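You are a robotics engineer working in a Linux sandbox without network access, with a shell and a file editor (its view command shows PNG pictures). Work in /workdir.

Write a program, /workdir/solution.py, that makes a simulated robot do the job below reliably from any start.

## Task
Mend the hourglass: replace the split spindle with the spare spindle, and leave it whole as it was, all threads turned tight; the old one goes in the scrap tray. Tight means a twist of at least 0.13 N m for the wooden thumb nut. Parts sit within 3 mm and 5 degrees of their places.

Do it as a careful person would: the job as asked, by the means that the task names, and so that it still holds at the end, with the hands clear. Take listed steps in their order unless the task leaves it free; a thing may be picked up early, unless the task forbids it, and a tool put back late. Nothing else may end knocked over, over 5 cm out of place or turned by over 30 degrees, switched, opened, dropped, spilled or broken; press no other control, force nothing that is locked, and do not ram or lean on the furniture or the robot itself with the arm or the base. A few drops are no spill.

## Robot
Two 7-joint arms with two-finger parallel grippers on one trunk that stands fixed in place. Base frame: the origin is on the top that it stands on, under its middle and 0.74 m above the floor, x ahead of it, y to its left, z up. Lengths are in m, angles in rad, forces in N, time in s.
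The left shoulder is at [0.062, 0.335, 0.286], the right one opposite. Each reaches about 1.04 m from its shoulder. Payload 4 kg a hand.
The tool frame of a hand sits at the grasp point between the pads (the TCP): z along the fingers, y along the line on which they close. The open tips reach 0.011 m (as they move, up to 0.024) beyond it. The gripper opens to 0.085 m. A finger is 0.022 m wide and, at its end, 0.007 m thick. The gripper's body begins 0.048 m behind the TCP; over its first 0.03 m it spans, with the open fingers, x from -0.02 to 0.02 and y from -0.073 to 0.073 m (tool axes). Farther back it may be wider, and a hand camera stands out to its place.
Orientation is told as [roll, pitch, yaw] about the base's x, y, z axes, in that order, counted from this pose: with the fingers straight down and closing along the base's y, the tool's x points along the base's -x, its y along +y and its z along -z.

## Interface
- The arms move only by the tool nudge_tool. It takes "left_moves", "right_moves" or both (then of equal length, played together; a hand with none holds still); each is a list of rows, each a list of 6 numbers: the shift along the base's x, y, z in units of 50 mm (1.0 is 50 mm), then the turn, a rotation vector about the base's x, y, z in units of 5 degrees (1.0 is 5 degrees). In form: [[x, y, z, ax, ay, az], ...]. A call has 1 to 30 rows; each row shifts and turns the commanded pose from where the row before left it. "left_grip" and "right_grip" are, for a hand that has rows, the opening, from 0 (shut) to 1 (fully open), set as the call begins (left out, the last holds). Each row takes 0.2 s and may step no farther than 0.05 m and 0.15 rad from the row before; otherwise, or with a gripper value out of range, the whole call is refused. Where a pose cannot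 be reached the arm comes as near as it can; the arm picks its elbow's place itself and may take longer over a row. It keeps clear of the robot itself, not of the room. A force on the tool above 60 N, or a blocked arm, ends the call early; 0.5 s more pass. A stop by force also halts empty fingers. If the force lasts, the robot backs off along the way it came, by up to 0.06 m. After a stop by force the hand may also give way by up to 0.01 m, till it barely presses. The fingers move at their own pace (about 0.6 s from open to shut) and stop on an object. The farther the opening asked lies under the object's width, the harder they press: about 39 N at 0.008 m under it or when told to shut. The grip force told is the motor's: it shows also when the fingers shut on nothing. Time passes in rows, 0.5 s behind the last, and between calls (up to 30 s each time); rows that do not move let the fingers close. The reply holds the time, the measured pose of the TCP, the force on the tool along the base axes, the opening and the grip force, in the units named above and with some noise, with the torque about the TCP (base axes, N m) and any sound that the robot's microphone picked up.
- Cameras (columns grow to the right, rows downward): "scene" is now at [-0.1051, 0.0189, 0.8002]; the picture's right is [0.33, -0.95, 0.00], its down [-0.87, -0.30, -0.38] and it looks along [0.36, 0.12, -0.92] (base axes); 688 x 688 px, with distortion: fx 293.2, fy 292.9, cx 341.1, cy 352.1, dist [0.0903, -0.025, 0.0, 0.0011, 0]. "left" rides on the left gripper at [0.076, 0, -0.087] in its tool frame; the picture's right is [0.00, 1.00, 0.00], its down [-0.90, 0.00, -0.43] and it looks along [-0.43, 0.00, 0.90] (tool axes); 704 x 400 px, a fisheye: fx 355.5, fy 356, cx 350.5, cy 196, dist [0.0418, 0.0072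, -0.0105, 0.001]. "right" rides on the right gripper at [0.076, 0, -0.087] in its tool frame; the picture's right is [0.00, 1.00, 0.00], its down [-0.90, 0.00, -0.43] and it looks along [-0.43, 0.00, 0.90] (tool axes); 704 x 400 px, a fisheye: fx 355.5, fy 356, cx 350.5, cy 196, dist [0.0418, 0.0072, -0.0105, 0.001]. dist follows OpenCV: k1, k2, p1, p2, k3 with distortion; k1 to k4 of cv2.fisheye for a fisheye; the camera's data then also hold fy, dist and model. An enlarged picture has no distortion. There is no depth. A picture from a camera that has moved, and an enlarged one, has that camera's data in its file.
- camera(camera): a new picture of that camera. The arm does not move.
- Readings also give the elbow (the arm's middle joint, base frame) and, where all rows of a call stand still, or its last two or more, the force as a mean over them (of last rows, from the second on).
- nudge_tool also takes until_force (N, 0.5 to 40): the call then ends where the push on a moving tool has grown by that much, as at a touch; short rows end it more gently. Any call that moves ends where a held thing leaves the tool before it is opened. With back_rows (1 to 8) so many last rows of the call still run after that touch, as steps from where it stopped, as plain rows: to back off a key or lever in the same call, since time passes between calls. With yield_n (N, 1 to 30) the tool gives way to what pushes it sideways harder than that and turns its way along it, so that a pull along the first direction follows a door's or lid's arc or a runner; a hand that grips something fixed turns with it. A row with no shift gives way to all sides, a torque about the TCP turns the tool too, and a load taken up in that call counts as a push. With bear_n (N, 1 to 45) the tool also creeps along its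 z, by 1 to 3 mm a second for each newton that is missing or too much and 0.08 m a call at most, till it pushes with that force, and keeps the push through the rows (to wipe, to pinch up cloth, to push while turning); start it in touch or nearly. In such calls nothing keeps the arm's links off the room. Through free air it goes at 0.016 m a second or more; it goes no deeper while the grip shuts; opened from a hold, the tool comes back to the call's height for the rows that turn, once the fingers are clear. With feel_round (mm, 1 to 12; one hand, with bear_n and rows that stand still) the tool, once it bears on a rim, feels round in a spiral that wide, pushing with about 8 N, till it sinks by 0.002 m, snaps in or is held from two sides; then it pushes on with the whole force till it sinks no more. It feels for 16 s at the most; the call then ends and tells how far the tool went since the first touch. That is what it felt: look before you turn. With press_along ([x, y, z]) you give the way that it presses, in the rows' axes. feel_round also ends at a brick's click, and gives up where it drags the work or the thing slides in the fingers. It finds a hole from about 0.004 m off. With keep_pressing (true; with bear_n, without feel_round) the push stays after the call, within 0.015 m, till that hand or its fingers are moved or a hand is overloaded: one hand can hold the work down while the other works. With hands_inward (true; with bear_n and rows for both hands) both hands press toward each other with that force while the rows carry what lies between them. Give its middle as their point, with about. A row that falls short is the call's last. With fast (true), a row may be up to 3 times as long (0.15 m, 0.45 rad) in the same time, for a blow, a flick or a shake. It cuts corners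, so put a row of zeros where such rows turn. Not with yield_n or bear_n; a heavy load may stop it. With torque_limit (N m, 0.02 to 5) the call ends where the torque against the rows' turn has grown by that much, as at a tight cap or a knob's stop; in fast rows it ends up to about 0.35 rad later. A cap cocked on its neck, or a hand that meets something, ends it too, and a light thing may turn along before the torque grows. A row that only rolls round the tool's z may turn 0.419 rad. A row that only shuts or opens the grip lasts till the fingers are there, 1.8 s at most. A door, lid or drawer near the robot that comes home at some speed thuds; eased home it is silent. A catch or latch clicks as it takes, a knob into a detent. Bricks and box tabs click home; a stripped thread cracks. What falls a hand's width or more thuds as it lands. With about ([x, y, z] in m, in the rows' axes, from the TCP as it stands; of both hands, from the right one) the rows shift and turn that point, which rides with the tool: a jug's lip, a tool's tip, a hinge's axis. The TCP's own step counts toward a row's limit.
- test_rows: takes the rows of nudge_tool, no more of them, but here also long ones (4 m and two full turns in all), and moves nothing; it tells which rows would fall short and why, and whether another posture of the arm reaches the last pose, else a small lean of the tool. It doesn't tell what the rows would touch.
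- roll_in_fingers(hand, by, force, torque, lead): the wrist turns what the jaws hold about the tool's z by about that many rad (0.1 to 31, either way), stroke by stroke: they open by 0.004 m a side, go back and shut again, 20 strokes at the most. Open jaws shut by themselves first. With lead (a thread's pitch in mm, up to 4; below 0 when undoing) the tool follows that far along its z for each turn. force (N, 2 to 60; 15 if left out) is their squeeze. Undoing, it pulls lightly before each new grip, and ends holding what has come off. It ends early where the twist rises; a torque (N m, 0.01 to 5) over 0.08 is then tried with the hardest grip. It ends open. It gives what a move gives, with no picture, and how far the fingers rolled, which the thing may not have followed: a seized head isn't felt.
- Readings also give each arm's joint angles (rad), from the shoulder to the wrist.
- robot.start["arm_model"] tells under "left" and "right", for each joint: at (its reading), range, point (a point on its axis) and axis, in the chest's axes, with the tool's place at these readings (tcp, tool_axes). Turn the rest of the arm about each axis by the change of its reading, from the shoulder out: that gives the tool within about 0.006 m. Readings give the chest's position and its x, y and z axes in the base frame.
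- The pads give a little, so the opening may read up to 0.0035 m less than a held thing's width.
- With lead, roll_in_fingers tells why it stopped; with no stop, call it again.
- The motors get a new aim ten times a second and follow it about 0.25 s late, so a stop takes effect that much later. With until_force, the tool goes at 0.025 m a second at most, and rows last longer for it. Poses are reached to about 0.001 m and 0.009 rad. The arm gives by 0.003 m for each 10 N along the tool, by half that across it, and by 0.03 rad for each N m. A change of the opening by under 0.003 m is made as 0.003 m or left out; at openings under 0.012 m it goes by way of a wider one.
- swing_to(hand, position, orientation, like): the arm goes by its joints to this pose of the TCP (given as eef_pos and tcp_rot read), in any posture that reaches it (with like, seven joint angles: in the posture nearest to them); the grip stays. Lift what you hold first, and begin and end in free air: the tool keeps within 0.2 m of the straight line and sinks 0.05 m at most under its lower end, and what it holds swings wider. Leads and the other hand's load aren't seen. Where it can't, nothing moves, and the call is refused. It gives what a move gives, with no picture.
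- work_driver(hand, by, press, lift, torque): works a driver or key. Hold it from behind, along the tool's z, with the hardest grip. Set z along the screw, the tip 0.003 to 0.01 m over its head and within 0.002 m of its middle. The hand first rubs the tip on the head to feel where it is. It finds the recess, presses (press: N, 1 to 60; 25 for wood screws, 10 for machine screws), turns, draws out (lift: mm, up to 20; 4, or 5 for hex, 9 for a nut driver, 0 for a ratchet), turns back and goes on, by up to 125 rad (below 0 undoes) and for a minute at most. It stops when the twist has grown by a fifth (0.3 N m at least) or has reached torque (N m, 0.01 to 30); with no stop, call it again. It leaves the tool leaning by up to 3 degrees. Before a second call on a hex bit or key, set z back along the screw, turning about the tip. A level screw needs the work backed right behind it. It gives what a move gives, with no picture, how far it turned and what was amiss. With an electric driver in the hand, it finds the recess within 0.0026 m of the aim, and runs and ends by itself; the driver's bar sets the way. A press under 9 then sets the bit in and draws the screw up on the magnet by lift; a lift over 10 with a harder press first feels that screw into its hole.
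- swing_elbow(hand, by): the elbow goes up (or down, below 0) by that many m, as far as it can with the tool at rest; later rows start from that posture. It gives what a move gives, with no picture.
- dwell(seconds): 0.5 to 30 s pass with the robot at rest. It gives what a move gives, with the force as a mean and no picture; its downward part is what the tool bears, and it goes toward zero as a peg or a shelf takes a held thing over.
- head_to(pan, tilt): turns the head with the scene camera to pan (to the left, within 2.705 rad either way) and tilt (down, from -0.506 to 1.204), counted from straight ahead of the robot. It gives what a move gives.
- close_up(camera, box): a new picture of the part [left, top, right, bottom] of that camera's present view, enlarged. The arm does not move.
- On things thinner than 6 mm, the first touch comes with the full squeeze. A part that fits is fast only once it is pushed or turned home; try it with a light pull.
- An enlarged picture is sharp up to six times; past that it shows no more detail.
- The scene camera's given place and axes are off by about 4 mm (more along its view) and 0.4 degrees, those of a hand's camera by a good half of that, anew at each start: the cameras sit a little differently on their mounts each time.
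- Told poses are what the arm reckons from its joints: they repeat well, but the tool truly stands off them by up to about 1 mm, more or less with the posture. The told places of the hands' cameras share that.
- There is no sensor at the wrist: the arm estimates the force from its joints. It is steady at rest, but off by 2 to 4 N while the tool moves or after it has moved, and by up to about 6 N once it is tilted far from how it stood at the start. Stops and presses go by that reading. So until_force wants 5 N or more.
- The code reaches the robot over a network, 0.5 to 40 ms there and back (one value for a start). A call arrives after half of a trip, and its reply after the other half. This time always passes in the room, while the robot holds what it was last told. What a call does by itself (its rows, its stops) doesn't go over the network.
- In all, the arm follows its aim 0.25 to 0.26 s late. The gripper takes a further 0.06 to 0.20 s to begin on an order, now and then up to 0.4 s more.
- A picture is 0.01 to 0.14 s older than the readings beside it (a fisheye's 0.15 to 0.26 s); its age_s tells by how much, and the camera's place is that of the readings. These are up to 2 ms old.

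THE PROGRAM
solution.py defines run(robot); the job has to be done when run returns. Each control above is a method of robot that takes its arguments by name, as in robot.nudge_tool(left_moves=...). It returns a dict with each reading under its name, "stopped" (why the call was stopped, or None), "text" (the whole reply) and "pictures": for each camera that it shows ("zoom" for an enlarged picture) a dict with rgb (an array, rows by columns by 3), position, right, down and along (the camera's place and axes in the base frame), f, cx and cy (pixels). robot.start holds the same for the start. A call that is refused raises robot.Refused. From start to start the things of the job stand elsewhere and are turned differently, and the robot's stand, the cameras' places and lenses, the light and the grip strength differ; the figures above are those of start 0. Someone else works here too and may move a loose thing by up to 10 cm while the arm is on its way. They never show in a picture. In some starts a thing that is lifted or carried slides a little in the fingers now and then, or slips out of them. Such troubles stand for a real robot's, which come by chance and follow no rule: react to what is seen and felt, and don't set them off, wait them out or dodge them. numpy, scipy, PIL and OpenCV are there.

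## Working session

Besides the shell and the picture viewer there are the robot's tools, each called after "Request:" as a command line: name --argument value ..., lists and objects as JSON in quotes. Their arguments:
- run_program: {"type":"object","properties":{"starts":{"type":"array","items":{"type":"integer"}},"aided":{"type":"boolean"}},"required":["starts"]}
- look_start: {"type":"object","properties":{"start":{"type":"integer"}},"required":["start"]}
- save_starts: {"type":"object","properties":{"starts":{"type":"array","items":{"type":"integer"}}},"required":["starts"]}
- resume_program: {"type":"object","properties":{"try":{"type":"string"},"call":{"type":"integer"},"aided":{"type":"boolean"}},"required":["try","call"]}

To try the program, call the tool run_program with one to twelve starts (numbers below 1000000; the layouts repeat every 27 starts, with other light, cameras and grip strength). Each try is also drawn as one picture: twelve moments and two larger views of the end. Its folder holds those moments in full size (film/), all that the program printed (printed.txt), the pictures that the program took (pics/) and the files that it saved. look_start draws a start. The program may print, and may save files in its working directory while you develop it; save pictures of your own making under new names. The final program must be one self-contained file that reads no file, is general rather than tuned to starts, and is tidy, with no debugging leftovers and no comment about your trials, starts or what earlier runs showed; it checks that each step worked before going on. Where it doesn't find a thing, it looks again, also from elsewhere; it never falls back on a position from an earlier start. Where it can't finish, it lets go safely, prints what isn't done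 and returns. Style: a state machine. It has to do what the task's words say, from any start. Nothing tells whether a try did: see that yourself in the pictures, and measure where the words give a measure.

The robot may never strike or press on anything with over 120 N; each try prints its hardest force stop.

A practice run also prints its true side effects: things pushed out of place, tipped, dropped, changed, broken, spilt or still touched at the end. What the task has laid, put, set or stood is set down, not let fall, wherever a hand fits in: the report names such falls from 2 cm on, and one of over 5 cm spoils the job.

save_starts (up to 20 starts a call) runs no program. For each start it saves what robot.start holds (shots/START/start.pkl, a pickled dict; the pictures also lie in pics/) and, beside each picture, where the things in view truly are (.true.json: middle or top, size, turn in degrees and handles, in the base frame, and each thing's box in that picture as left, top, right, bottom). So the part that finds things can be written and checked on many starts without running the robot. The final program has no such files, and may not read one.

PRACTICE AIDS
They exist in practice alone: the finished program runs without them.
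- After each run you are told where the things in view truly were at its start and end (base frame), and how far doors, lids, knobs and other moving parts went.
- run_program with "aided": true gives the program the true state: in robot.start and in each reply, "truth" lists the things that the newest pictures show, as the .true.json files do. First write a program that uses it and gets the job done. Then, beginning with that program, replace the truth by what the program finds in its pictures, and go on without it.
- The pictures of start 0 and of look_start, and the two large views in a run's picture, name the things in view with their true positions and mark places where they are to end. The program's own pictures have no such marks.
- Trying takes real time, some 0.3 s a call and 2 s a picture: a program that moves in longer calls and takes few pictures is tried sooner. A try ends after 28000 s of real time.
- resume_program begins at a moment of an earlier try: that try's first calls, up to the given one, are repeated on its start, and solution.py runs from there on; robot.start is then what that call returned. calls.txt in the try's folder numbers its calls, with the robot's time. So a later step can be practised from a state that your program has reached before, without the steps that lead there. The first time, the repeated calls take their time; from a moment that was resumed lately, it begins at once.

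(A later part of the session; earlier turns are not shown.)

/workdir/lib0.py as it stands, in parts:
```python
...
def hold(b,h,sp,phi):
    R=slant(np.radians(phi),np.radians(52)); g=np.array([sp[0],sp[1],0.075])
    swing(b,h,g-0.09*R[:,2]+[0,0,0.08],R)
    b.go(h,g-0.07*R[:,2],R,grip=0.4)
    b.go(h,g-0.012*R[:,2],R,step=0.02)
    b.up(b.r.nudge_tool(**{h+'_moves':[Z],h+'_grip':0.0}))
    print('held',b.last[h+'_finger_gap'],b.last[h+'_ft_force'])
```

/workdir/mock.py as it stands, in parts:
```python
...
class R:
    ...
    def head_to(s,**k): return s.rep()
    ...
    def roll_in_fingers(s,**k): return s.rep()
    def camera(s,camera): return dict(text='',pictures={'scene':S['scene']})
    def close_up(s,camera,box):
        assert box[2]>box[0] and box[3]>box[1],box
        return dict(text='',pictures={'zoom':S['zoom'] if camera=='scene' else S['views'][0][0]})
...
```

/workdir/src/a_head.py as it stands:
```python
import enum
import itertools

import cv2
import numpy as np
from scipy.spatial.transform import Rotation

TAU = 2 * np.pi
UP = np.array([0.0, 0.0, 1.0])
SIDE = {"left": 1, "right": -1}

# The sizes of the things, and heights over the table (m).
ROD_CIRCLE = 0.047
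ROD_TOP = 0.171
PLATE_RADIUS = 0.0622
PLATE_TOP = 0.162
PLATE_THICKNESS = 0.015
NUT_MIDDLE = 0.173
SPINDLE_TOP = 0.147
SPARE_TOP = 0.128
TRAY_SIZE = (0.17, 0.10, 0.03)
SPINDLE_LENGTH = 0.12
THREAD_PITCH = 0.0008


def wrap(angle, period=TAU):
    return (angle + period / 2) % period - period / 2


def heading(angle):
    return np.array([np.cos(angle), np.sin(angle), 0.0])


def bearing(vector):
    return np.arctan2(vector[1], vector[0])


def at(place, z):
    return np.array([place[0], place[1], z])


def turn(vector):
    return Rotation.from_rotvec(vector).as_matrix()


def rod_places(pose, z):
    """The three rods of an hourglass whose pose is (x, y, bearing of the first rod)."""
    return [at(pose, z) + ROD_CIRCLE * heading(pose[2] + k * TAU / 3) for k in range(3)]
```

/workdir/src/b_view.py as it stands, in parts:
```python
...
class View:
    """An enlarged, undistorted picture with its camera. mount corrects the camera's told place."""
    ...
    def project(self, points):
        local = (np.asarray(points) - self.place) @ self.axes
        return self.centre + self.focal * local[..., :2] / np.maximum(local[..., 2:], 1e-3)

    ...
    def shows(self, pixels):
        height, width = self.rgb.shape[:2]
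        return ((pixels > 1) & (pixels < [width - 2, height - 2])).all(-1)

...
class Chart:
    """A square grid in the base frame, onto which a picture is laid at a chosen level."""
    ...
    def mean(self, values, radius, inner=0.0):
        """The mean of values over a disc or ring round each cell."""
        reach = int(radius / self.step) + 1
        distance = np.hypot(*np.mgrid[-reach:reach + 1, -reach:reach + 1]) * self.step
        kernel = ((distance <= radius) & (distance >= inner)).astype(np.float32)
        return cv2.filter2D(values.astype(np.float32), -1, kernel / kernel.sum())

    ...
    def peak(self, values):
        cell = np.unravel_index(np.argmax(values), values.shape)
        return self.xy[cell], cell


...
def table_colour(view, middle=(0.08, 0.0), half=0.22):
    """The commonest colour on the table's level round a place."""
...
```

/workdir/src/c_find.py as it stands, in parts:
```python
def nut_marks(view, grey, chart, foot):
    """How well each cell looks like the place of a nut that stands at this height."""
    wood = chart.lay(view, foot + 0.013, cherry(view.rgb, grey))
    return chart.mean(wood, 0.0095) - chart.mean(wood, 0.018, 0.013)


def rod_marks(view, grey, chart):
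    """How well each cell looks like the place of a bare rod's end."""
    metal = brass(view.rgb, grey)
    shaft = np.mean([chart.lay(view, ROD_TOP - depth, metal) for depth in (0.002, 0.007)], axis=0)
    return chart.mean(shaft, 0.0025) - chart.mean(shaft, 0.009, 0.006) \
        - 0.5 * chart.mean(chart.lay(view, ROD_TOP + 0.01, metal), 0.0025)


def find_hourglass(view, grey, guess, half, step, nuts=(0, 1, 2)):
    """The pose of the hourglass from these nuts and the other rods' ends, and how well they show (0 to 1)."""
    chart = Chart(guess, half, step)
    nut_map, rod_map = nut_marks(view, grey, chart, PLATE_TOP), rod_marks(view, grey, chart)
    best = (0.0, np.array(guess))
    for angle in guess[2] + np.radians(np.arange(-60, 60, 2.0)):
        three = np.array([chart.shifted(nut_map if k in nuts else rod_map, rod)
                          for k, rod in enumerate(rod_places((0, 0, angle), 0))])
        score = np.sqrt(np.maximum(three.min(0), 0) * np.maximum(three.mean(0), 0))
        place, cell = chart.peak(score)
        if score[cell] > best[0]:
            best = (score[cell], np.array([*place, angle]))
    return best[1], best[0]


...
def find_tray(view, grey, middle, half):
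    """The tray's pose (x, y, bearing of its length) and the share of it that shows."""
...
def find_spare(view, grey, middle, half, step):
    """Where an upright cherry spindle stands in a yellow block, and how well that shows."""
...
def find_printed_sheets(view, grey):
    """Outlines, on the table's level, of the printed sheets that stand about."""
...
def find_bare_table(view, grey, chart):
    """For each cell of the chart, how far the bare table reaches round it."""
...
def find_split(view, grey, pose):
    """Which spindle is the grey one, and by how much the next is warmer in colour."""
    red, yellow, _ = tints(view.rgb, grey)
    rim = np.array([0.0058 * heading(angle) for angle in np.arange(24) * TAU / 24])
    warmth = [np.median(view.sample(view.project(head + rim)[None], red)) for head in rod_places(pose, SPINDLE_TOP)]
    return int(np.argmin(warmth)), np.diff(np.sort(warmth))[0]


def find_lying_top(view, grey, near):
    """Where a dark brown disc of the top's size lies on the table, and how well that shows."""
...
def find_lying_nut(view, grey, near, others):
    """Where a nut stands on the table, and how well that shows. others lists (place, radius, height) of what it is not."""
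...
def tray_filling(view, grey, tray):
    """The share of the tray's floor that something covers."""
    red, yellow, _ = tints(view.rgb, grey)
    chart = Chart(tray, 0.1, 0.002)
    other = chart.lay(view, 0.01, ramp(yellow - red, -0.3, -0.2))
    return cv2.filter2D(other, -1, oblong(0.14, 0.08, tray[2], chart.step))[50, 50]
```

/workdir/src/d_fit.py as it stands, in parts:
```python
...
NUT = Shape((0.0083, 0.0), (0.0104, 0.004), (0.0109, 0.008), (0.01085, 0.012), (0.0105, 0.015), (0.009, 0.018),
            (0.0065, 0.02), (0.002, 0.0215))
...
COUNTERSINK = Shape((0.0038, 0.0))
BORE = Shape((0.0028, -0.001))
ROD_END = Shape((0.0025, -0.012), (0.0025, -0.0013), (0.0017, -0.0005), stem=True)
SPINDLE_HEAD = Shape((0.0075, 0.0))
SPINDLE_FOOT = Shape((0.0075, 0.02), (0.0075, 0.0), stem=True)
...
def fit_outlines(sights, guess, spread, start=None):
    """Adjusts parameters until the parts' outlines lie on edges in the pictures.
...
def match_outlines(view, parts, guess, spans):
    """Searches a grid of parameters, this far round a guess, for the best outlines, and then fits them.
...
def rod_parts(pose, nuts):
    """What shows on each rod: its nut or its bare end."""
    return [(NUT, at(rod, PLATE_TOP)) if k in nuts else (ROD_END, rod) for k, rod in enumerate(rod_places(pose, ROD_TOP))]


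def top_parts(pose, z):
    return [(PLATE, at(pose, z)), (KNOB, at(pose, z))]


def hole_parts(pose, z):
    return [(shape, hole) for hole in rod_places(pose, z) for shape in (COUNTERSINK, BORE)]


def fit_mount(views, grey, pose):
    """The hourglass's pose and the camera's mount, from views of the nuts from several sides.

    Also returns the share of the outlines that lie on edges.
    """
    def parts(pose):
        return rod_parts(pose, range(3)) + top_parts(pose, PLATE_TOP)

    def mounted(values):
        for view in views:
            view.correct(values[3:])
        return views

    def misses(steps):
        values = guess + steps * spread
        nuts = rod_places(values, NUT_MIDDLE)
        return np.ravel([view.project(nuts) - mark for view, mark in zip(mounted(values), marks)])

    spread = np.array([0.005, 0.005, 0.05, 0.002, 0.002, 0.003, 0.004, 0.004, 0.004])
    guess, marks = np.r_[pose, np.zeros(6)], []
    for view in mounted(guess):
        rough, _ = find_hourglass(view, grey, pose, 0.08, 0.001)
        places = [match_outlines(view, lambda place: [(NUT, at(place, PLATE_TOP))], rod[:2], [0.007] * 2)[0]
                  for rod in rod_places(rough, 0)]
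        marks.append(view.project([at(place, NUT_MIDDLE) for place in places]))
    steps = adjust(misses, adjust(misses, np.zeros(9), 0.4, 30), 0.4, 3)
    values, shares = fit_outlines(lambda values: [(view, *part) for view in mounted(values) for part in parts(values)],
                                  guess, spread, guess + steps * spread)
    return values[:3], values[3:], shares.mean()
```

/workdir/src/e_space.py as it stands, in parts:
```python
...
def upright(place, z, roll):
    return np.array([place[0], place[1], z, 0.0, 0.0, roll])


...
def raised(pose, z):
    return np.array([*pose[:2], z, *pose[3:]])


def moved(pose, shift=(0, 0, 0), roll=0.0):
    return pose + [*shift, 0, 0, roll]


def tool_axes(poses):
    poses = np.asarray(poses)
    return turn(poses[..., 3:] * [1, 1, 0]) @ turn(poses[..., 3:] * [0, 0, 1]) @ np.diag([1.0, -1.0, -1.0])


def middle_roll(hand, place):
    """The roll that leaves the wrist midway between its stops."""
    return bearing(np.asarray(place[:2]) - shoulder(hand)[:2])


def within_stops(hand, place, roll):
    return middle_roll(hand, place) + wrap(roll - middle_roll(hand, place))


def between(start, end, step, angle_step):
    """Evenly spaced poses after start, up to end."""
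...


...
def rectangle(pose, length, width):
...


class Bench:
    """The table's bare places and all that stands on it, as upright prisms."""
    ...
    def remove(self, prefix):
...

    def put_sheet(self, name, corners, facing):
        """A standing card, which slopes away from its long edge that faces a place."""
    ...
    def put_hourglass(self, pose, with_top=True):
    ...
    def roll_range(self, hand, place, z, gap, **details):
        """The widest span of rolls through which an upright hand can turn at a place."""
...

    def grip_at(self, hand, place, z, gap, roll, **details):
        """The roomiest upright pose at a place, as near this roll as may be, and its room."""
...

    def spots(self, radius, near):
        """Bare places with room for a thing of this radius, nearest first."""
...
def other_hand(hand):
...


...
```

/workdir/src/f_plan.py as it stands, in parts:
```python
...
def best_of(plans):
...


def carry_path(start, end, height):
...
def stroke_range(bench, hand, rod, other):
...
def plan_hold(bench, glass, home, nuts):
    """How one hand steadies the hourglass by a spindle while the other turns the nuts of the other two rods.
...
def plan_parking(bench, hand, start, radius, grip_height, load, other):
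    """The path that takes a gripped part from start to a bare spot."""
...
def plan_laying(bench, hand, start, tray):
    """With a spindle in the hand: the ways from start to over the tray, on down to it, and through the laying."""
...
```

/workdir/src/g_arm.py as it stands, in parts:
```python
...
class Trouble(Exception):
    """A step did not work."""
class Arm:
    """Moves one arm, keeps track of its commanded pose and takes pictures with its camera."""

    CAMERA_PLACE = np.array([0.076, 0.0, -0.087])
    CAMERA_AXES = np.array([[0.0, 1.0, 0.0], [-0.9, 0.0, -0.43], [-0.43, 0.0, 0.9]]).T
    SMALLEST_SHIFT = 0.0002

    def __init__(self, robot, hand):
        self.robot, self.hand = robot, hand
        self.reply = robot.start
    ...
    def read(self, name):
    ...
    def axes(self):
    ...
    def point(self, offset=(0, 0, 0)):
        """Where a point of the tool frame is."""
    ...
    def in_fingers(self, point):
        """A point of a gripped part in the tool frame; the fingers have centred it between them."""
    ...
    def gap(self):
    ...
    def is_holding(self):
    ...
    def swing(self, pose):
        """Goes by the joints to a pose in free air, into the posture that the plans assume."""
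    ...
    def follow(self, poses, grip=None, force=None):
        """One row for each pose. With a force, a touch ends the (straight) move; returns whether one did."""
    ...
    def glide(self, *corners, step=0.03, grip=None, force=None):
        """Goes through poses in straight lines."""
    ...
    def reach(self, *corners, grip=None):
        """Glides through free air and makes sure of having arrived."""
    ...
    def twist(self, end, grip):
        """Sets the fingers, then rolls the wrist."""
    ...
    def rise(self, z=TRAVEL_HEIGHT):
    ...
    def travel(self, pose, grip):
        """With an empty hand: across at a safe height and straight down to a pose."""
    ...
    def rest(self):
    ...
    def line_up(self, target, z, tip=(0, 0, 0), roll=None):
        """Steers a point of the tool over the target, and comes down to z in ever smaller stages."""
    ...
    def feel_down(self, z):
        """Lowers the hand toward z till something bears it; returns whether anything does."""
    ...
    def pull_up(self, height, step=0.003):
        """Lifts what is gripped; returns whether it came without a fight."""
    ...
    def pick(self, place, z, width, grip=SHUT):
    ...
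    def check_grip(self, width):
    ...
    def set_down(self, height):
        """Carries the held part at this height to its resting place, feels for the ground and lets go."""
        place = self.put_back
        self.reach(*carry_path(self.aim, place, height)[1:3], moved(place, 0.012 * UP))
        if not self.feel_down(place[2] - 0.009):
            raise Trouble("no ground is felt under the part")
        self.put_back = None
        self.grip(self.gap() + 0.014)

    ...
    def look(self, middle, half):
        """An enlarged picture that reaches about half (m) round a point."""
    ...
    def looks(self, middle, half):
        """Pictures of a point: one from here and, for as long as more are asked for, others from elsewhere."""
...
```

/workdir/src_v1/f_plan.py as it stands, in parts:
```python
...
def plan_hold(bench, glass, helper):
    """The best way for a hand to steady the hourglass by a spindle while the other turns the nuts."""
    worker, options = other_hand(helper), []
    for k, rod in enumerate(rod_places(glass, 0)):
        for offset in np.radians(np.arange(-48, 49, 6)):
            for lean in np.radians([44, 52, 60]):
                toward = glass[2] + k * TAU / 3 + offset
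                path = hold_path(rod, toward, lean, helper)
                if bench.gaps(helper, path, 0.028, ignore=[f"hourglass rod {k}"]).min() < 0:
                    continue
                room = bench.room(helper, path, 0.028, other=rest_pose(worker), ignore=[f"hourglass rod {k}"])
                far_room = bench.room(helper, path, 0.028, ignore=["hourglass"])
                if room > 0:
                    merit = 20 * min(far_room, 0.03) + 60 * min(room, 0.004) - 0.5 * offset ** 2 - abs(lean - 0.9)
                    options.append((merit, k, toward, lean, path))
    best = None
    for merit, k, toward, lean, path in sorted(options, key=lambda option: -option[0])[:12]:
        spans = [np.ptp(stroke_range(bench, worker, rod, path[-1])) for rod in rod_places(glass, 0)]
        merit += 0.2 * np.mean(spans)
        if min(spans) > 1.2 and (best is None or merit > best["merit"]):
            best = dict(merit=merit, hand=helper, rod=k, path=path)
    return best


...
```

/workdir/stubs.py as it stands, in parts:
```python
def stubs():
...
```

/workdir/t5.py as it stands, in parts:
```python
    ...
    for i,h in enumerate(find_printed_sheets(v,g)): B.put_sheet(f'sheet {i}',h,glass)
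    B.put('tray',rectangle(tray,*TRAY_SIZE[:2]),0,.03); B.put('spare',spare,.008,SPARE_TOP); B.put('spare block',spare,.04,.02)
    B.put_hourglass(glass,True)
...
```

```bash
cd /workdir; sed -i 's/moved(place, 0.012 \* UP))/moved(place, 0.016 * UP))/' src/g_arm.py; rm -f stubs.py
cat > src/h_job.py <<'E'


# ---------------------------------------------------------------- the job

class State(enum.Enum):
    SURVEY = "find the things"
    CALIBRATE = "measure the hourglass"
    STEADY = "steady the hourglass"
    LET_GO = "let go of the hourglass"
    UNSCREW = "take a nut off"
    LIFT_TOP = "take the top off"
    PULL_SPLIT = "take the split spindle off"
    SCRAP = "lay the split spindle in the tray"
    FIT_SPARE = "fit the spare spindle"
    FIT_TOP = "put the top back"
    SCREW_ON = "put a nut back and tighten it"
    TURN_BACK = "turn the hourglass back to how it stood"
    INSPECT = "check the hourglass"
    RECOVER = "withdraw the hands"
    GIVE_UP = "let go of everything"
    DONE = "done"


STEPS = [State.CALIBRATE, *[State.UNSCREW] * 3, State.LIFT_TOP, State.PULL_SPLIT, State.SCRAP, State.FIT_SPARE,
         State.FIT_TOP, *[State.SCREW_ON] * 3, State.TURN_BACK, State.INSPECT]
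MOST_TROUBLES, MOST_STATES = 10, 120
TIGHT_TORQUE = 0.24


class Job:
    """A state machine: each state is a method that returns the next state, or raises Trouble."""

    def __init__(self, robot):
        self.robot = robot
        self.arms = {hand: Arm(robot, hand) for hand in SIDE}
        self.bench = Bench()
        self.todo = list(STEPS)
        self.overviews = []
        self.head_error = np.zeros(3)
        self.glass = None           # the hourglass's pose
        self.home = None            # the bearing at which it belongs
        self.tray = None
        self.spare = None
        self.top = None             # the top's pose while it lies on the table
        self.parked = {}            # for each rod whose nut is on the table, the nut's place
        self.tight = set()
        self.split = None           # the rod of the split spindle
        self.hold = None            # the plan by which a hand steadies the hourglass

    def run(self, state=State.SURVEY):
        troubles = 0
        for count in itertools.count():
            if state is State.DONE:
                return
            if troubles > MOST_TROUBLES or count > MOST_STATES:
                state = State.GIVE_UP
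            try:
                state = getattr(self, state.name.lower())()
            except Exception as trouble:
                print(f"Could not {state.value}: {trouble}.")
                troubles += 1
                state = State.DONE if state is State.GIVE_UP else State.RECOVER

    def next_state(self):
        """The first step that is left to do, or the taking or leaving of the hold that it calls for."""
        if not self.todo:
            return State.DONE
        nuts = self.nuts_to_turn()
        if self.hold and not self.hold["nuts"] & nuts:
            return State.LET_GO
        return State.STEADY if nuts and not self.hold else self.todo[0]

    def tick_off(self):
        self.todo.pop(0)

    def nuts_on(self):
        return {0, 1, 2} - set(self.parked)

    def nuts_to_turn(self):
        return {State.UNSCREW: self.nuts_on(), State.SCREW_ON: {0, 1, 2} - self.tight}.get(self.todo[0], set())

    def other_arm(self, arm):
        return self.arms[other_hand(arm.hand)]

    def choose(self, planner, *details):
        """Plans a step for either hand; returns the better placed arm and its plan, with the other arm at rest."""
        plan = best_of(planner(self.bench, hand, self.glass, *details) for hand in SIDE)
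        if plan is None:
            raise Trouble("neither hand has room for it")
        self.arms[other_hand(plan["hand"])].rest()
        return self.arms[plan["hand"]], plan

    # ---- finding the things

    def survey(self):
        for arm in sorted(self.arms.values(), key=lambda arm: -SIDE[arm.hand] * arm.point()[1]):
            arm.rest()
        self.overviews = []
        if State.CALIBRATE in self.todo:
            self.glass = self.search("the hourglass", 0.3, find_hourglass, np.array([0.15, 0, 0]), 0.33, 0.002)
        self.map_bench()
        return self.next_state()

    def overview(self, index):
        """A picture of the table: the first three are from the head, turned each time, and two are from the hands."""
        if index == len(self.overviews) and index < 3:
            self.robot.head_to(pan=(0.0, 0.6, -0.6)[index], tilt=1.2)
            whole = View(self.robot.camera(camera="scene")["pictures"]["scene"])
            corners = whole.project([(x, y, 0) for x in (-0.25, 0.52) for y in (-0.39, 0.39)])
            corners = np.clip(corners, 0, whole.rgb.shape[1::-1])
            box = [int(v) for v in (*corners.min(0), *corners.max(0))]
            self.overviews.append(View(self.robot.close_up(camera="scene", box=box)["pictures"]["zoom"]))
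            self.overviews[-1].place += self.head_error
        elif index == len(self.overviews):
            arm = list(self.arms.values())[index - 3]
            place = (0.2, 0.12 * SIDE[arm.hand])
            arm.travel(upright(place, 0.5, within_stops(arm.hand, place, 0.0)), None)
            self.overviews.append(arm.look(at(place, 0), 0.4))
            arm.rest()
        return self.overviews[index]

    def search(self, name, least_score, finder, *details):
        for index in range(5):
            view = self.overview(index)
            found, score = finder(view, table_colour(view), *details)
            if score > least_score:
                return found
        raise Trouble(f"{name} is not seen")

    def map_bench(self):
        view, bench = self.overview(0), self.bench
        grey = table_colour(view)
        bench.bare = find_bare_table(view, grey, bench.chart)
        bench.remove("sheet")
        for k, corners in enumerate(find_printed_sheets(view, grey)):
            bench.put_sheet(f"sheet {k}", corners, self.glass)
        self.place_hourglass(self.glass)
        self.place_tray(self.search("the scrap tray", 0.5, find_tray, (0.12, 0), 0.38))
        if State.FIT_SPARE in self.todo:
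            self.spare = self.search("the spare spindle", 0.2, find_spare, (0.12, 0), 0.36, 0.002)
            bench.put("spare", self.spare, 0.009, SPARE_TOP)
            bench.put("block", self.spare, 0.04, 0.02)
            bench.prisms["spare block"] = bench.prisms.pop("block")
        if self.top is not None:
            place, score = find_lying_top(view, grey, self.top)
            if score > 0.4:
                self.place_top(np.array([*place, self.top[2]]))
        for k, spot in self.parked.items():
            others = [(self.glass, 0.08, NUT_MIDDLE), (self.spare, 0.02, SPARE_TOP)] \
                + [(other, 0.015, 0.0) for j, other in self.parked.items() if j != k]
            place, score = find_lying_nut(view, grey, spot, others)
            if score > 0.4:
                self.place_nut(k, place)

    def place_hourglass(self, pose):
        self.glass = pose
        self.bench.put_hourglass(pose, self.top is None)

    def place_tray(self, pose):
        self.tray = pose
        self.bench.put("tray", rectangle(pose, *TRAY_SIZE[:2]), 0.0, TRAY_SIZE[2])

    def place_top(self, pose):
        self.top = pose
        self.bench.put("top", pose[:2], PLATE_RADIUS, 0.031)

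    def place_nut(self, k, place):
        self.parked[k] = place[:2]
        self.bench.put(f"nut {k}", place[:2], 0.022, 0.022)

    def calibrate(self):
        rough = self.glass
        for arm in self.arms.values():
            self.calibrate_camera(arm)
            arm.rest()
        self.home = self.glass[2]
        if np.linalg.norm(self.glass[:2] - rough[:2]) < 0.02:
            self.head_error += at(self.glass - rough, 0)
            self.overviews[0].place += at(self.glass - rough, 0)
            self.map_bench()
        self.tick_off()
        return self.next_state()

    def calibrate_camera(self, arm):
        """Looks at the nuts from several sides, to learn both the hourglass's pose and the camera's mount."""
        low, high = self.roll_range_over(arm, LOOK_HEIGHT)
        rolls = (low + high) / 2 + np.array([-1, 0, 1]) * min(2.0, (high - low) / 2)
        arm.travel(upright(self.glass, 0.285, rolls[0]), OPEN)
        views = [arm.look(at(self.glass, NUT_MIDDLE), 0.13)]
        colours = self.bench.chart.lay(views[0], 0.0)[self.bench.bare > 0.015]
        arm.grey = np.median(colours[colours.min(1) > 0], axis=0)
        pose, score = find_hourglass(views[0], arm.grey, self.glass, 0.04, 0.001)
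        if score < 0.3:
            raise Trouble("the hourglass is not where it was")
        for roll in rolls:
            arm.reach(upright(pose, LOOK_HEIGHT, roll))
            views.append(arm.look(at(pose, NUT_MIDDLE), 0.08))
        pose, mount, share = fit_mount(views, arm.grey, pose)
        if share < 0.45:
            raise Trouble("the pictures of the nuts do not agree")
        arm.mount = mount
        self.place_hourglass(pose)

    def roll_range_over(self, arm, z):
        return self.bench.roll_range(arm.hand, self.glass, z, OPEN, other=self.other_arm(arm).aim, ignore=["hourglass"])

    def see_hourglass(self, arm, roll):
        """Measures the hourglass's pose from above, if need be from other sides and higher up; returns the picture."""
        nuts = self.nuts_on()
        for z, half, aside in ((LOOK_HEIGHT, 0.085, 0), (0.33, 0.2, 0), (LOOK_HEIGHT, 0.085, 1.0), (0.33, 0.2, 1.6)):
            low, high = self.roll_range_over(arm, z)
            arm.travel(upright(self.glass, z, np.clip(roll + np.copysign(aside, low + high - 2 * roll), low, high)), OPEN)
            view = arm.look(at(self.glass, ROD_TOP), half)
            pose, score = find_hourglass(view, arm.grey, self.glass, half, half / 125, nuts)
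            if score < 0.3:
                continue
            if np.linalg.norm(pose[:2] - self.glass[:2]) > 0.015:
                self.home += pose[2] - self.glass[2]
                self.place_hourglass(pose)
                raise Trouble("the hourglass has been moved")
            pose, shares = match_outlines(view, lambda pose: rod_parts(pose, nuts), pose, [0.004, 0.004, 0.06])
            if shares.mean() > 0.35 and z == LOOK_HEIGHT:
                turned = abs(pose[2] - self.glass[2])
                self.place_hourglass(pose)
                if turned > 0.2:
                    raise Trouble("the hourglass has turned")
                return view
        raise Trouble("the hourglass is not seen")

    @staticmethod
    def see_nut(arm, foot):
        """Where the nut stands that is expected with its foot at this point."""
        for view in arm.looks(foot + 0.011 * UP, 0.05):
            chart = Chart(foot, 0.022, 0.0007)
            marks = nut_marks(view, arm.grey, chart, foot[2])
            place, cell = chart.peak(marks)
            place, shares = match_outlines(view, lambda place: [(NUT, at(place, foot[2]))], place, [0.007] * 2)
            if marks[cell] > 0.25 and shares[0] > 0.4:
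                return at(place, foot[2])
        raise Trouble("the nut is not where it was")

    def see_spare(self, arm):
        for view in arm.looks(at(self.spare, SPARE_TOP - 0.01), 0.05):
            place, score = find_spare(view, arm.grey, self.spare, 0.03, 0.001)
            place, shares = match_outlines(view, head_parts, place, [0.009] * 2)
            if score > 0.25 and shares.mean() > 0.55:
                return place
        raise Trouble("the spare is not where it was")

    def see_lying_top(self, arm):
        z = PLATE_THICKNESS
        for view in arm.looks(at(self.top, z), 0.08):
            place, _ = match_outlines(view, lambda place: top_parts(place, z), self.top[:2], [0.014] * 2)
            for turned in np.radians([0, 15, -15, 30, -30, 45, -45, 60]):
                angle, _ = match_outlines(view, lambda angle: hole_parts([*place, *angle], z), self.top[2:] + turned, [0.15])
                pose, shares = fit_outlines(lambda pose: [(view, *part) for part in top_parts(pose, z) + hole_parts(pose, z)],
                                            [*place, *angle], [0.002, 0.002, 0.03])
                if shares[:2].mean() > 0.45 and shares[2:].mean() > 0.5:
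                    return pose
        raise Trouble("the top is not where it was")

    def see_part_and_rod(self, arm, shape, length, k):
        """In one picture: the end of rod k and, in the tool frame, the foot of the part that is held over it."""
        rod = rod_places(self.glass, ROD_TOP)[k]
        for view in arm.looks(rod + 0.02 * UP, 0.05):
            chart, foot = Chart(rod, 0.012, 0.0005), arm.point((0, 0, length))
            marks = rod_marks(view, arm.grey, chart)
            end, cell = chart.peak(marks)
            end, end_shares = match_outlines(view, lambda place: [(ROD_END, at(place, ROD_TOP))], end, [0.003] * 2)
            place, shares = match_outlines(view, lambda place: [(shape, at(place, foot[2]))], foot[:2], [0.009] * 2)
            if marks[cell] > 0.35 and min(end_shares[0], shares[0]) > 0.4:
                return end, (at(place, foot[2]) - arm.point()) @ arm.axes()
        raise Trouble("the part and its rod are not both seen")

    # ---- holding and turning the hourglass

    def steady(self):
        plan = plan_hold(self.bench, self.glass, self.home, {k: self.parked.get(k) for k in self.nuts_to_turn()})
        if plan is None:
            raise Trouble("no hand can get at a spindle")
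        if abs(plan["spin"]) > 0.1:
            self.turn_hourglass(plan["spin"])
            return State.STEADY
        helper, worker = self.arms[plan["hand"]], self.arms[other_hand(plan["hand"])]
        worker.rest()
        helper.rise()
        helper.swing(plan["path"][0])
        helper.reach(plan["path"][1], grip=SPINDLE_CLEAR)
        rod = rod_places(self.glass, 0)[plan["rod"]]
        self.see_hourglass(worker, middle_roll(worker.hand, self.glass))
        plan["path"] = [moved(pose, rod_places(self.glass, 0)[plan["rod"]] - rod) for pose in plan["path"]]
        helper.reach(plan["path"][2])
        self.hold = plan
        if helper.glide(plan["path"][3], step=0.005, force=8):
            raise Trouble("the steadying hand met something")
        helper.grip(SHUT)
        helper.check_grip(SPINDLE_WIDTH)
        return self.next_state()

    def let_go(self):
        helper, path = self.arms[self.hold["hand"]], self.hold["path"]
        self.other_arm(helper).rest()
        helper.grip(SPINDLE_CLEAR)
        helper.glide(path[2], step=0.01)
        self.hold = None
        helper.glide(path[1], path[0])
        helper.rest()
        return self.next_state()

    def turn_hourglass(self, angle):
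        """Turns the hourglass on its feet, by the knob."""
        arm, plan = self.choose(plan_turning, angle)
        self.see_hourglass(arm, plan["grip"][5])
        arm.travel(upright(self.glass, LOOK_HEIGHT, plan["grip"][5]), KNOB_CLEAR)
        arm.pick(self.glass, plan["grip"][2], KNOB_WIDTH)
        arm.glide(moved(arm.aim, roll=plan["angle"]))
        self.place_hourglass(self.glass + [0, 0, plan["angle"]])
        arm.grip(KNOB_CLEAR)
        arm.reach(raised(arm.aim, LOOK_HEIGHT))
        self.see_hourglass(arm, arm.aim[5])

    def turn_back(self):
        if abs(wrap(self.home - self.glass[2])) > 0.06:
            self.turn_hourglass(wrap(self.home - self.glass[2]))
        else:
            self.tick_off()
        return self.next_state()

    # ---- taking apart

    def nut_work(self):
        """The free arm, a rod whose nut it is to turn, that rod's place and the ends of the wrist's stroke there."""
        arm, k = self.arms[other_hand(self.hold["hand"])], min(self.hold["nuts"] & self.nuts_to_turn())
        rod = rod_places(self.glass, PLATE_TOP)[k]
        return arm, k, rod, *stroke_range(self.bench, arm.hand, rod, self.other_arm(arm).aim)

    def unscrew(self):
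        arm, k, rod, low, high = self.nut_work()
        plan = plan_parking(self.bench, arm.hand, upright(rod, LOOK_HEIGHT, high), 0.024, NUT_GRIP, NUT_LOAD,
                            self.other_arm(arm).aim)
        if plan is None:
            raise Trouble("there is no place for the nut")
        arm.travel(upright(rod, LOOK_HEIGHT, low), NUT_CLEAR)
        arm.pick(self.see_nut(arm, rod), PLATE_TOP + NUT_GRIP, NUT_WIDTH)
        seat = arm.aim
        for turns in np.arange(1, 60) * (high - low) / TAU:
            risen = moved(seat, min(turns, THREAD_TURNS) * THREAD_PITCH * UP)
            arm.twist(moved(risen, roll=high - low), SHUT)
            arm.check_grip(NUT_WIDTH)
            if turns > THREAD_TURNS + 0.8:
                if arm.pull_up(0.014, 0.002):
                    break
                arm.glide(moved(risen, roll=high - low))
            if turns > 2 * THREAD_TURNS:
                raise Trouble("the nut does not come off")
            arm.twist(risen, NUT_CLEAR)
        arm.put_back = plan["path"][-1]
        self.place_nut(k, arm.put_back)
        self.tick_off()
        arm.set_down(CARRY_HEIGHT)
        arm.reach(raised(arm.aim, 0.062))
        self.place_nut(k, self.see_nut(arm, at(self.parked[k], 0.0)))
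        return self.next_state()

    def lift_top(self):
        self.bench.put_hourglass(self.glass, with_top=False)
        arm, plan = self.choose(plan_lifting)
        grip, place = plan["path"][0], plan["path"][-1]
        self.see_hourglass(arm, grip[5])
        arm.travel(upright(self.glass, LOOK_HEIGHT, grip[5]), KNOB_CLEAR)
        arm.pick(self.glass, grip[2], KNOB_WIDTH)
        if not arm.pull_up(0.03, 0.002):
            arm.glide(raised(arm.aim, grip[2]), step=0.003)
            raise Trouble("the top sticks")
        arm.check_grip(KNOB_WIDTH)
        arm.put_back = place
        self.place_top(np.array([*place[:2], self.glass[2] + place[5] - grip[5]]))
        self.place_hourglass(self.glass)
        self.tick_off()
        arm.set_down(CARRY_HEIGHT)
        arm.reach(raised(arm.aim, TOP_LOOK_HEIGHT))
        return self.next_state()

    def see_split(self):
        """Which rod bears the grey, split spindle."""
        arm = min(self.arms.values(), key=lambda arm: np.linalg.norm(arm.aim[:2] - self.glass[:2]))
        self.other_arm(arm).rest()
        for aside in (0, 1.0, -1.0, 2.0):
            view = self.see_hourglass(arm, middle_roll(arm.hand, self.glass) + aside)
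            k, margin = find_split(view, arm.grey, self.glass)
            if margin > 0.12:
                return k
        raise Trouble("no spindle looks split")

    def pull_split(self):
        if self.split is None:
            self.split = self.see_split()
        arm, plan = self.choose(plan_pulling, self.split, self.tray)
        self.see_hourglass(arm, plan["grip"][5])
        rod = rod_places(self.glass, 0)[self.split]
        arm.travel(upright(rod, LOOK_HEIGHT, plan["grip"][5]), SPINDLE_CLEAR)
        arm.pick(rod, plan["grip"][2], SPINDLE_WIDTH, SPINDLE_LIGHT)
        if not arm.pull_up(SPINDLE_CARRY_HEIGHT - arm.aim[2], 0.005):
            arm.glide(raised(arm.aim, plan["grip"][2]), step=0.005, force=8)
            raise Trouble("the split spindle sticks")
        arm.check_grip(SPINDLE_WIDTH)
        self.tick_off()
        return self.next_state()

    def scrap(self):
        arm = next((arm for arm in self.arms.values() if arm.is_holding()), None)
        if arm is None:
            raise Trouble("the split spindle is lost")
        plan = plan_laying(self.bench, arm.hand, arm.aim, self.tray)
        if plan is None:
            raise Trouble("there is no way to the tray")
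        arm.reach(*plan["carry"])
        tray, share = find_tray(arm.look(at(self.tray, 0.015), 0.14), arm.grey, self.tray, 0.2)
        if share < 0.5:
            raise Trouble("the tray is not where it was")
        shift, turned = at(tray - self.tray, 0), wrap(tray[2] - self.tray[2], TAU / 2)
        self.place_tray(tray)
        if np.linalg.norm(shift) > 0.012 or abs(turned) > 0.15:
            return State.SCRAP
        self.lay_down(arm, plan, shift)
        self.tick_off()
        arm.reach(plan["carry"][-1], grip=NUT_CLEAR)
        if tray_filling(arm.look(at(self.tray, 0.015), 0.14), arm.grey, self.tray) < 0.05:
            print("The split spindle is not seen in the tray.")
        return self.next_state()

    @staticmethod
    def lay_down(arm, plan, shift):
        arm.reach(*[moved(pose, shift) for pose in plan["descent"]])
        for pose in plan["laying"]:
            arm.follow(between(arm.aim, moved(pose, shift), 0.004, 0.03))
        arm.grip(SPINDLE_CLEAR)
        arm.glide(raised(arm.aim, 0.16))

    # ---- putting together

    @staticmethod
    def slip_on(arm, length, depth, sight, roll=None):
        """Lowers a held part till the rod is this deep in it; after a miss it looks again and tries a little aside.

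        length is how far the part reaches beyond the TCP, and is returned as it was felt. sight(length) tells the
        place to aim for and, in the tool frame, the part's point that belongs there.
        """
        for aside in ((0, 0), (0, 0), (0.0015, 0), (-0.0015, 0), (0, 0.0015), (0, -0.0015)):
            arm.reach(raised(arm.aim, ROD_TOP + length + 0.037))
            target, tip = sight(length)
            arm.line_up(target, ROD_TOP + length + 0.005, tip + [*aside, 0], roll)
            arm.feel_down(ROD_TOP + length - depth - 0.005)
            if arm.point()[2] < ROD_TOP + length - depth:
                return length
            length = max(length, arm.point()[2] - ROD_TOP)
        raise Trouble("the part does not go on")

    def fit_spare(self):
        arm, plan = self.choose(plan_fetching, self.split, self.spare)
        arm.travel(raised(plan["grip"], SPARE_TOP + 0.045), NUT_CLEAR)
        self.spare = self.see_spare(arm)
        arm.pick(self.spare, plan["grip"][2], SPINDLE_WIDTH)
        arm.put_back = arm.aim
        if not arm.pull_up(0.025):
            raise Trouble("the spare sticks in its block")
        arm.reach(*carry_path(arm.aim, plan["seat"], SPINDLE_CARRY_HEIGHT)[1:3])
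        self.slip_on(arm, SPINDLE_LENGTH + SPARE_GRIP, 0.008,
                     lambda length: self.see_part_and_rod(arm, SPINDLE_FOOT, length, self.split))
        if arm.glide(raised(arm.aim, plan["seat"][2] + 0.014), step=0.004, force=10) \
                or not arm.feel_down(plan["seat"][2] - 0.009):
            raise Trouble("the spare does not go down to the base")
        arm.put_back = None
        self.bench.remove("spare")
        self.bench.put("block", self.spare, 0.04, 0.02)
        self.tick_off()
        arm.grip(SPINDLE_CLEAR)
        arm.glide(raised(arm.aim, LOOK_HEIGHT), step=0.015)
        return self.next_state()

    def fit_top(self):
        arm, plan = self.choose(plan_capping, self.top)
        self.see_hourglass(arm, plan["seat"][5])
        arm.travel(raised(plan["grip"], TOP_LOOK_HEIGHT), OPEN)
        self.place_top(self.see_lying_top(arm))
        arm.grip(KNOB_CLEAR)
        arm.pick(self.top, plan["grip"][2], KNOB_WIDTH)
        arm.put_back = arm.aim
        tip = arm.in_fingers(at(self.top, 0.0))
        roll = plan["seat"][5] + wrap(arm.pose()[5] + self.glass[2] - self.top[2] - plan["seat"][5], TAU / 3)
        arm.reach(*carry_path(arm.aim, upright(self.glass, 0, roll), CARRY_HEIGHT)[1:3])
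        self.slip_on(arm, PLATE_THICKNESS + KNOB_GRIP, 0.012, lambda length: (self.glass, tip), roll)
        if not arm.feel_down(plan["seat"][2] - 0.009) or arm.point()[2] > plan["seat"][2] + 0.008:
            raise Trouble("the top does not go down on the spindles")
        arm.put_back = self.top = None
        self.bench.remove("top")
        self.place_hourglass(self.glass)
        self.tick_off()
        arm.grip(KNOB_CLEAR)
        arm.reach(raised(arm.aim, LOOK_HEIGHT))
        self.see_hourglass(arm, arm.aim[5])
        return self.next_state()

    def fetch_nut(self, arm, k, over_rod):
        """Takes the nut of rod k from the table and sets it on the start of its thread."""
        other = self.other_arm(arm).aim
        grip, room = self.bench.grip_at(arm.hand, self.parked[k], NUT_GRIP, NUT_CLEAR, over_rod[5], other=other,
                                        ignore=[f"nut {k}"])
        if room < 0:
            raise Trouble("the nut is out of reach")
        arm.travel(raised(grip, 0.062), NUT_CLEAR)
        self.place_nut(k, self.see_nut(arm, at(grip, 0.0)))
        arm.pick(self.parked[k], NUT_GRIP, NUT_WIDTH)
        arm.put_back = arm.aim
        arm.reach(*carry_path(arm.aim, over_rod, CARRY_HEIGHT)[1:3])
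        self.slip_on(arm, NUT_GRIP, 0.002, lambda length: self.see_part_and_rod(arm, NUT, length, k))
        arm.put_back = None
        self.bench.remove(f"nut {k}")
        del self.parked[k]

    def screw_on(self):
        arm, k, rod, low, high = self.nut_work()
        if k in self.parked:
            self.fetch_nut(arm, k, upright(rod, CARRY_HEIGHT, high))
        else:
            arm.travel(upright(rod, LOOK_HEIGHT, high), NUT_CLEAR)
            arm.pick(self.see_nut(arm, rod), PLATE_TOP + NUT_GRIP + 0.003, NUT_WIDTH)
        seat, free_turns = raised(arm.aim, PLATE_TOP + NUT_GRIP), THREAD_TURNS - 0.6
        strokes = int(np.ceil(free_turns * TAU / (high - low)))
        for stroke in range(1, strokes + 1):
            sunk = moved(seat, (THREAD_TURNS - free_turns * stroke / strokes) * THREAD_PITCH * UP)
            end = moved(arm.aim, -THREAD_PITCH * UP) if stroke == 1 else sunk
            arm.twist(moved(end, roll=-free_turns * TAU / strokes), NUT_LIGHT)
            arm.check_grip(NUT_WIDTH)
            arm.twist(sunk, NUT_CLEAR)
        self.tighten(arm, seat, min(high - low, 4.5))
        self.tight.add(k)
        self.tick_off()
        arm.grip(NUT_CLEAR)
        arm.reach(raised(arm.aim, LOOK_HEIGHT))
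        return self.next_state()

    def tighten(self, arm, seat, angle):
        """Turns the nut on until, twice running, the twist has risen to the tightening torque."""
        rises = 0
        for _ in range(int(THREAD_TURNS * TAU / angle) + 3):
            arm.reply = self.robot.roll_in_fingers(hand=arm.hand, by=angle, torque=TIGHT_TORQUE,
                                                   lead=THREAD_PITCH * 1000)
            arm.aim = arm.pose()
            rises = rises + 1 if "rose to the torque" in (arm.reply["stopped"] or "") else 0
            if rises == 2:
                return
            arm.twist(upright(arm.aim, seat[2], seat[5]), NUT_CLEAR)
        raise Trouble("the nut does not get tight")

    def inspect(self):
        """Checks that the top and the three nuts sit at their heights."""
        arm = min(self.arms.values(), key=lambda arm: np.linalg.norm(arm.aim[:2] - self.glass[:2]))
        self.other_arm(arm).rest()
        view = self.see_hourglass(arm, arm.aim[5])
        heights, shares = fit_heights(view, self.glass)
        loose = {k for k in range(3) if heights[k] > 0.0025 or shares[k] < 0.3}
        if loose:
            self.tight -= loose
            self.todo[:0] = [State.SCREW_ON] * len(loose) + [State.TURN_BACK]
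            raise Trouble("a nut does not sit down on the top")
        arm.rest()
        self.tick_off()
        print("The hourglass is mended.")
        return State.DONE

    # ---- when a step fails

    def recover(self):
        """Puts back what is carried and takes both hands away, so that the table can be looked at anew."""
        for arm in self.arms.values():
            if self.hold and self.hold["hand"] == arm.hand:
                continue
            arm.follow([arm.aim])
            if arm.put_back is not None and arm.is_holding():
                arm.set_down(max(arm.aim[2], CARRY_HEIGHT if arm.gap() > NUT_LIGHT else SPINDLE_CARRY_HEIGHT))
            elif arm.gap() < NUT_CLEAR and not (self.todo[0] is State.SCRAP and arm.is_holding()):
                arm.grip(max(arm.gap() + 0.012, SPINDLE_CLEAR))
            arm.put_back = None
            if np.linalg.norm(arm.aim[3:5]) > 0.1:
                arm.glide(moved(arm.aim, -0.04 * tool_axes(arm.aim)[:, 2]))
            arm.rise()
        if self.hold:
            self.let_go()
        return State.SURVEY

    def give_up(self):
        print("Not done: " + "; ".join(step.value for step in self.todo) + ".")
        self.recover()
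        for arm in self.arms.values():
            if arm.is_holding():
                for spot in self.bench.spots(0.07, arm.aim)[:40]:
                    plan = plan_laying(self.bench, arm.hand, arm.aim, np.array([*spot, 0.0]))
                    if plan:
                        arm.reach(*plan["carry"])
                        self.lay_down(arm, plan, -0.003 * UP)
                        break
            arm.rest()
        return State.DONE


def run(robot):
    Job(robot).run()
E
python3 - <<'E'
s=open('/workdir/src/h_job.py').read()
s=s.replace('''            bench.put("block", self.spare, 0.04, 0.02)
            bench.prisms["spare block"] = bench.prisms.pop("block")
''','''            bench.put("spare block", self.spare, 0.04, 0.02)
''')
open('/workdir/src/h_job.py','w').write(s)
s=open('/workdir/src/a_head.py').read()
s=s.replace("THREAD_PITCH = 0.0008\n","THREAD_PITCH = 0.0008\nTHREAD_TURNS = 6.2\n")
open('/workdir/src/a_head.py','w').write(s)
s=open('/workdir/src/d_fit.py').read()
s=s.replace('''def fit_mount(''','''def head_parts(place):
    """The upper end of the spare in its block."""
    return [(shape, at(place, SPARE_TOP)) for shape in (SPINDLE_HEAD, COUNTERSINK, BORE)]


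def fit_heights(view, pose):
    """How high each nut stands over the top, and the share of its outline that shows."""
    def sights(values):
        nuts = [(NUT, rod + height * UP) for rod, height in zip(rod_places(values, PLATE_TOP), values[3:])]
        return [(view, *part) for part in nuts + top_parts(values, PLATE_TOP)]

    values, shares = fit_outlines(sights, [*pose, 0, 0, 0], [0.003, 0.003, 0.05, 0.004, 0.004, 0.004])
    return values[3:], shares[:3]


def fit_mount(''')
open('/workdir/src/d_fit.py','w').write(s)
E
```

```text
(no output)
```

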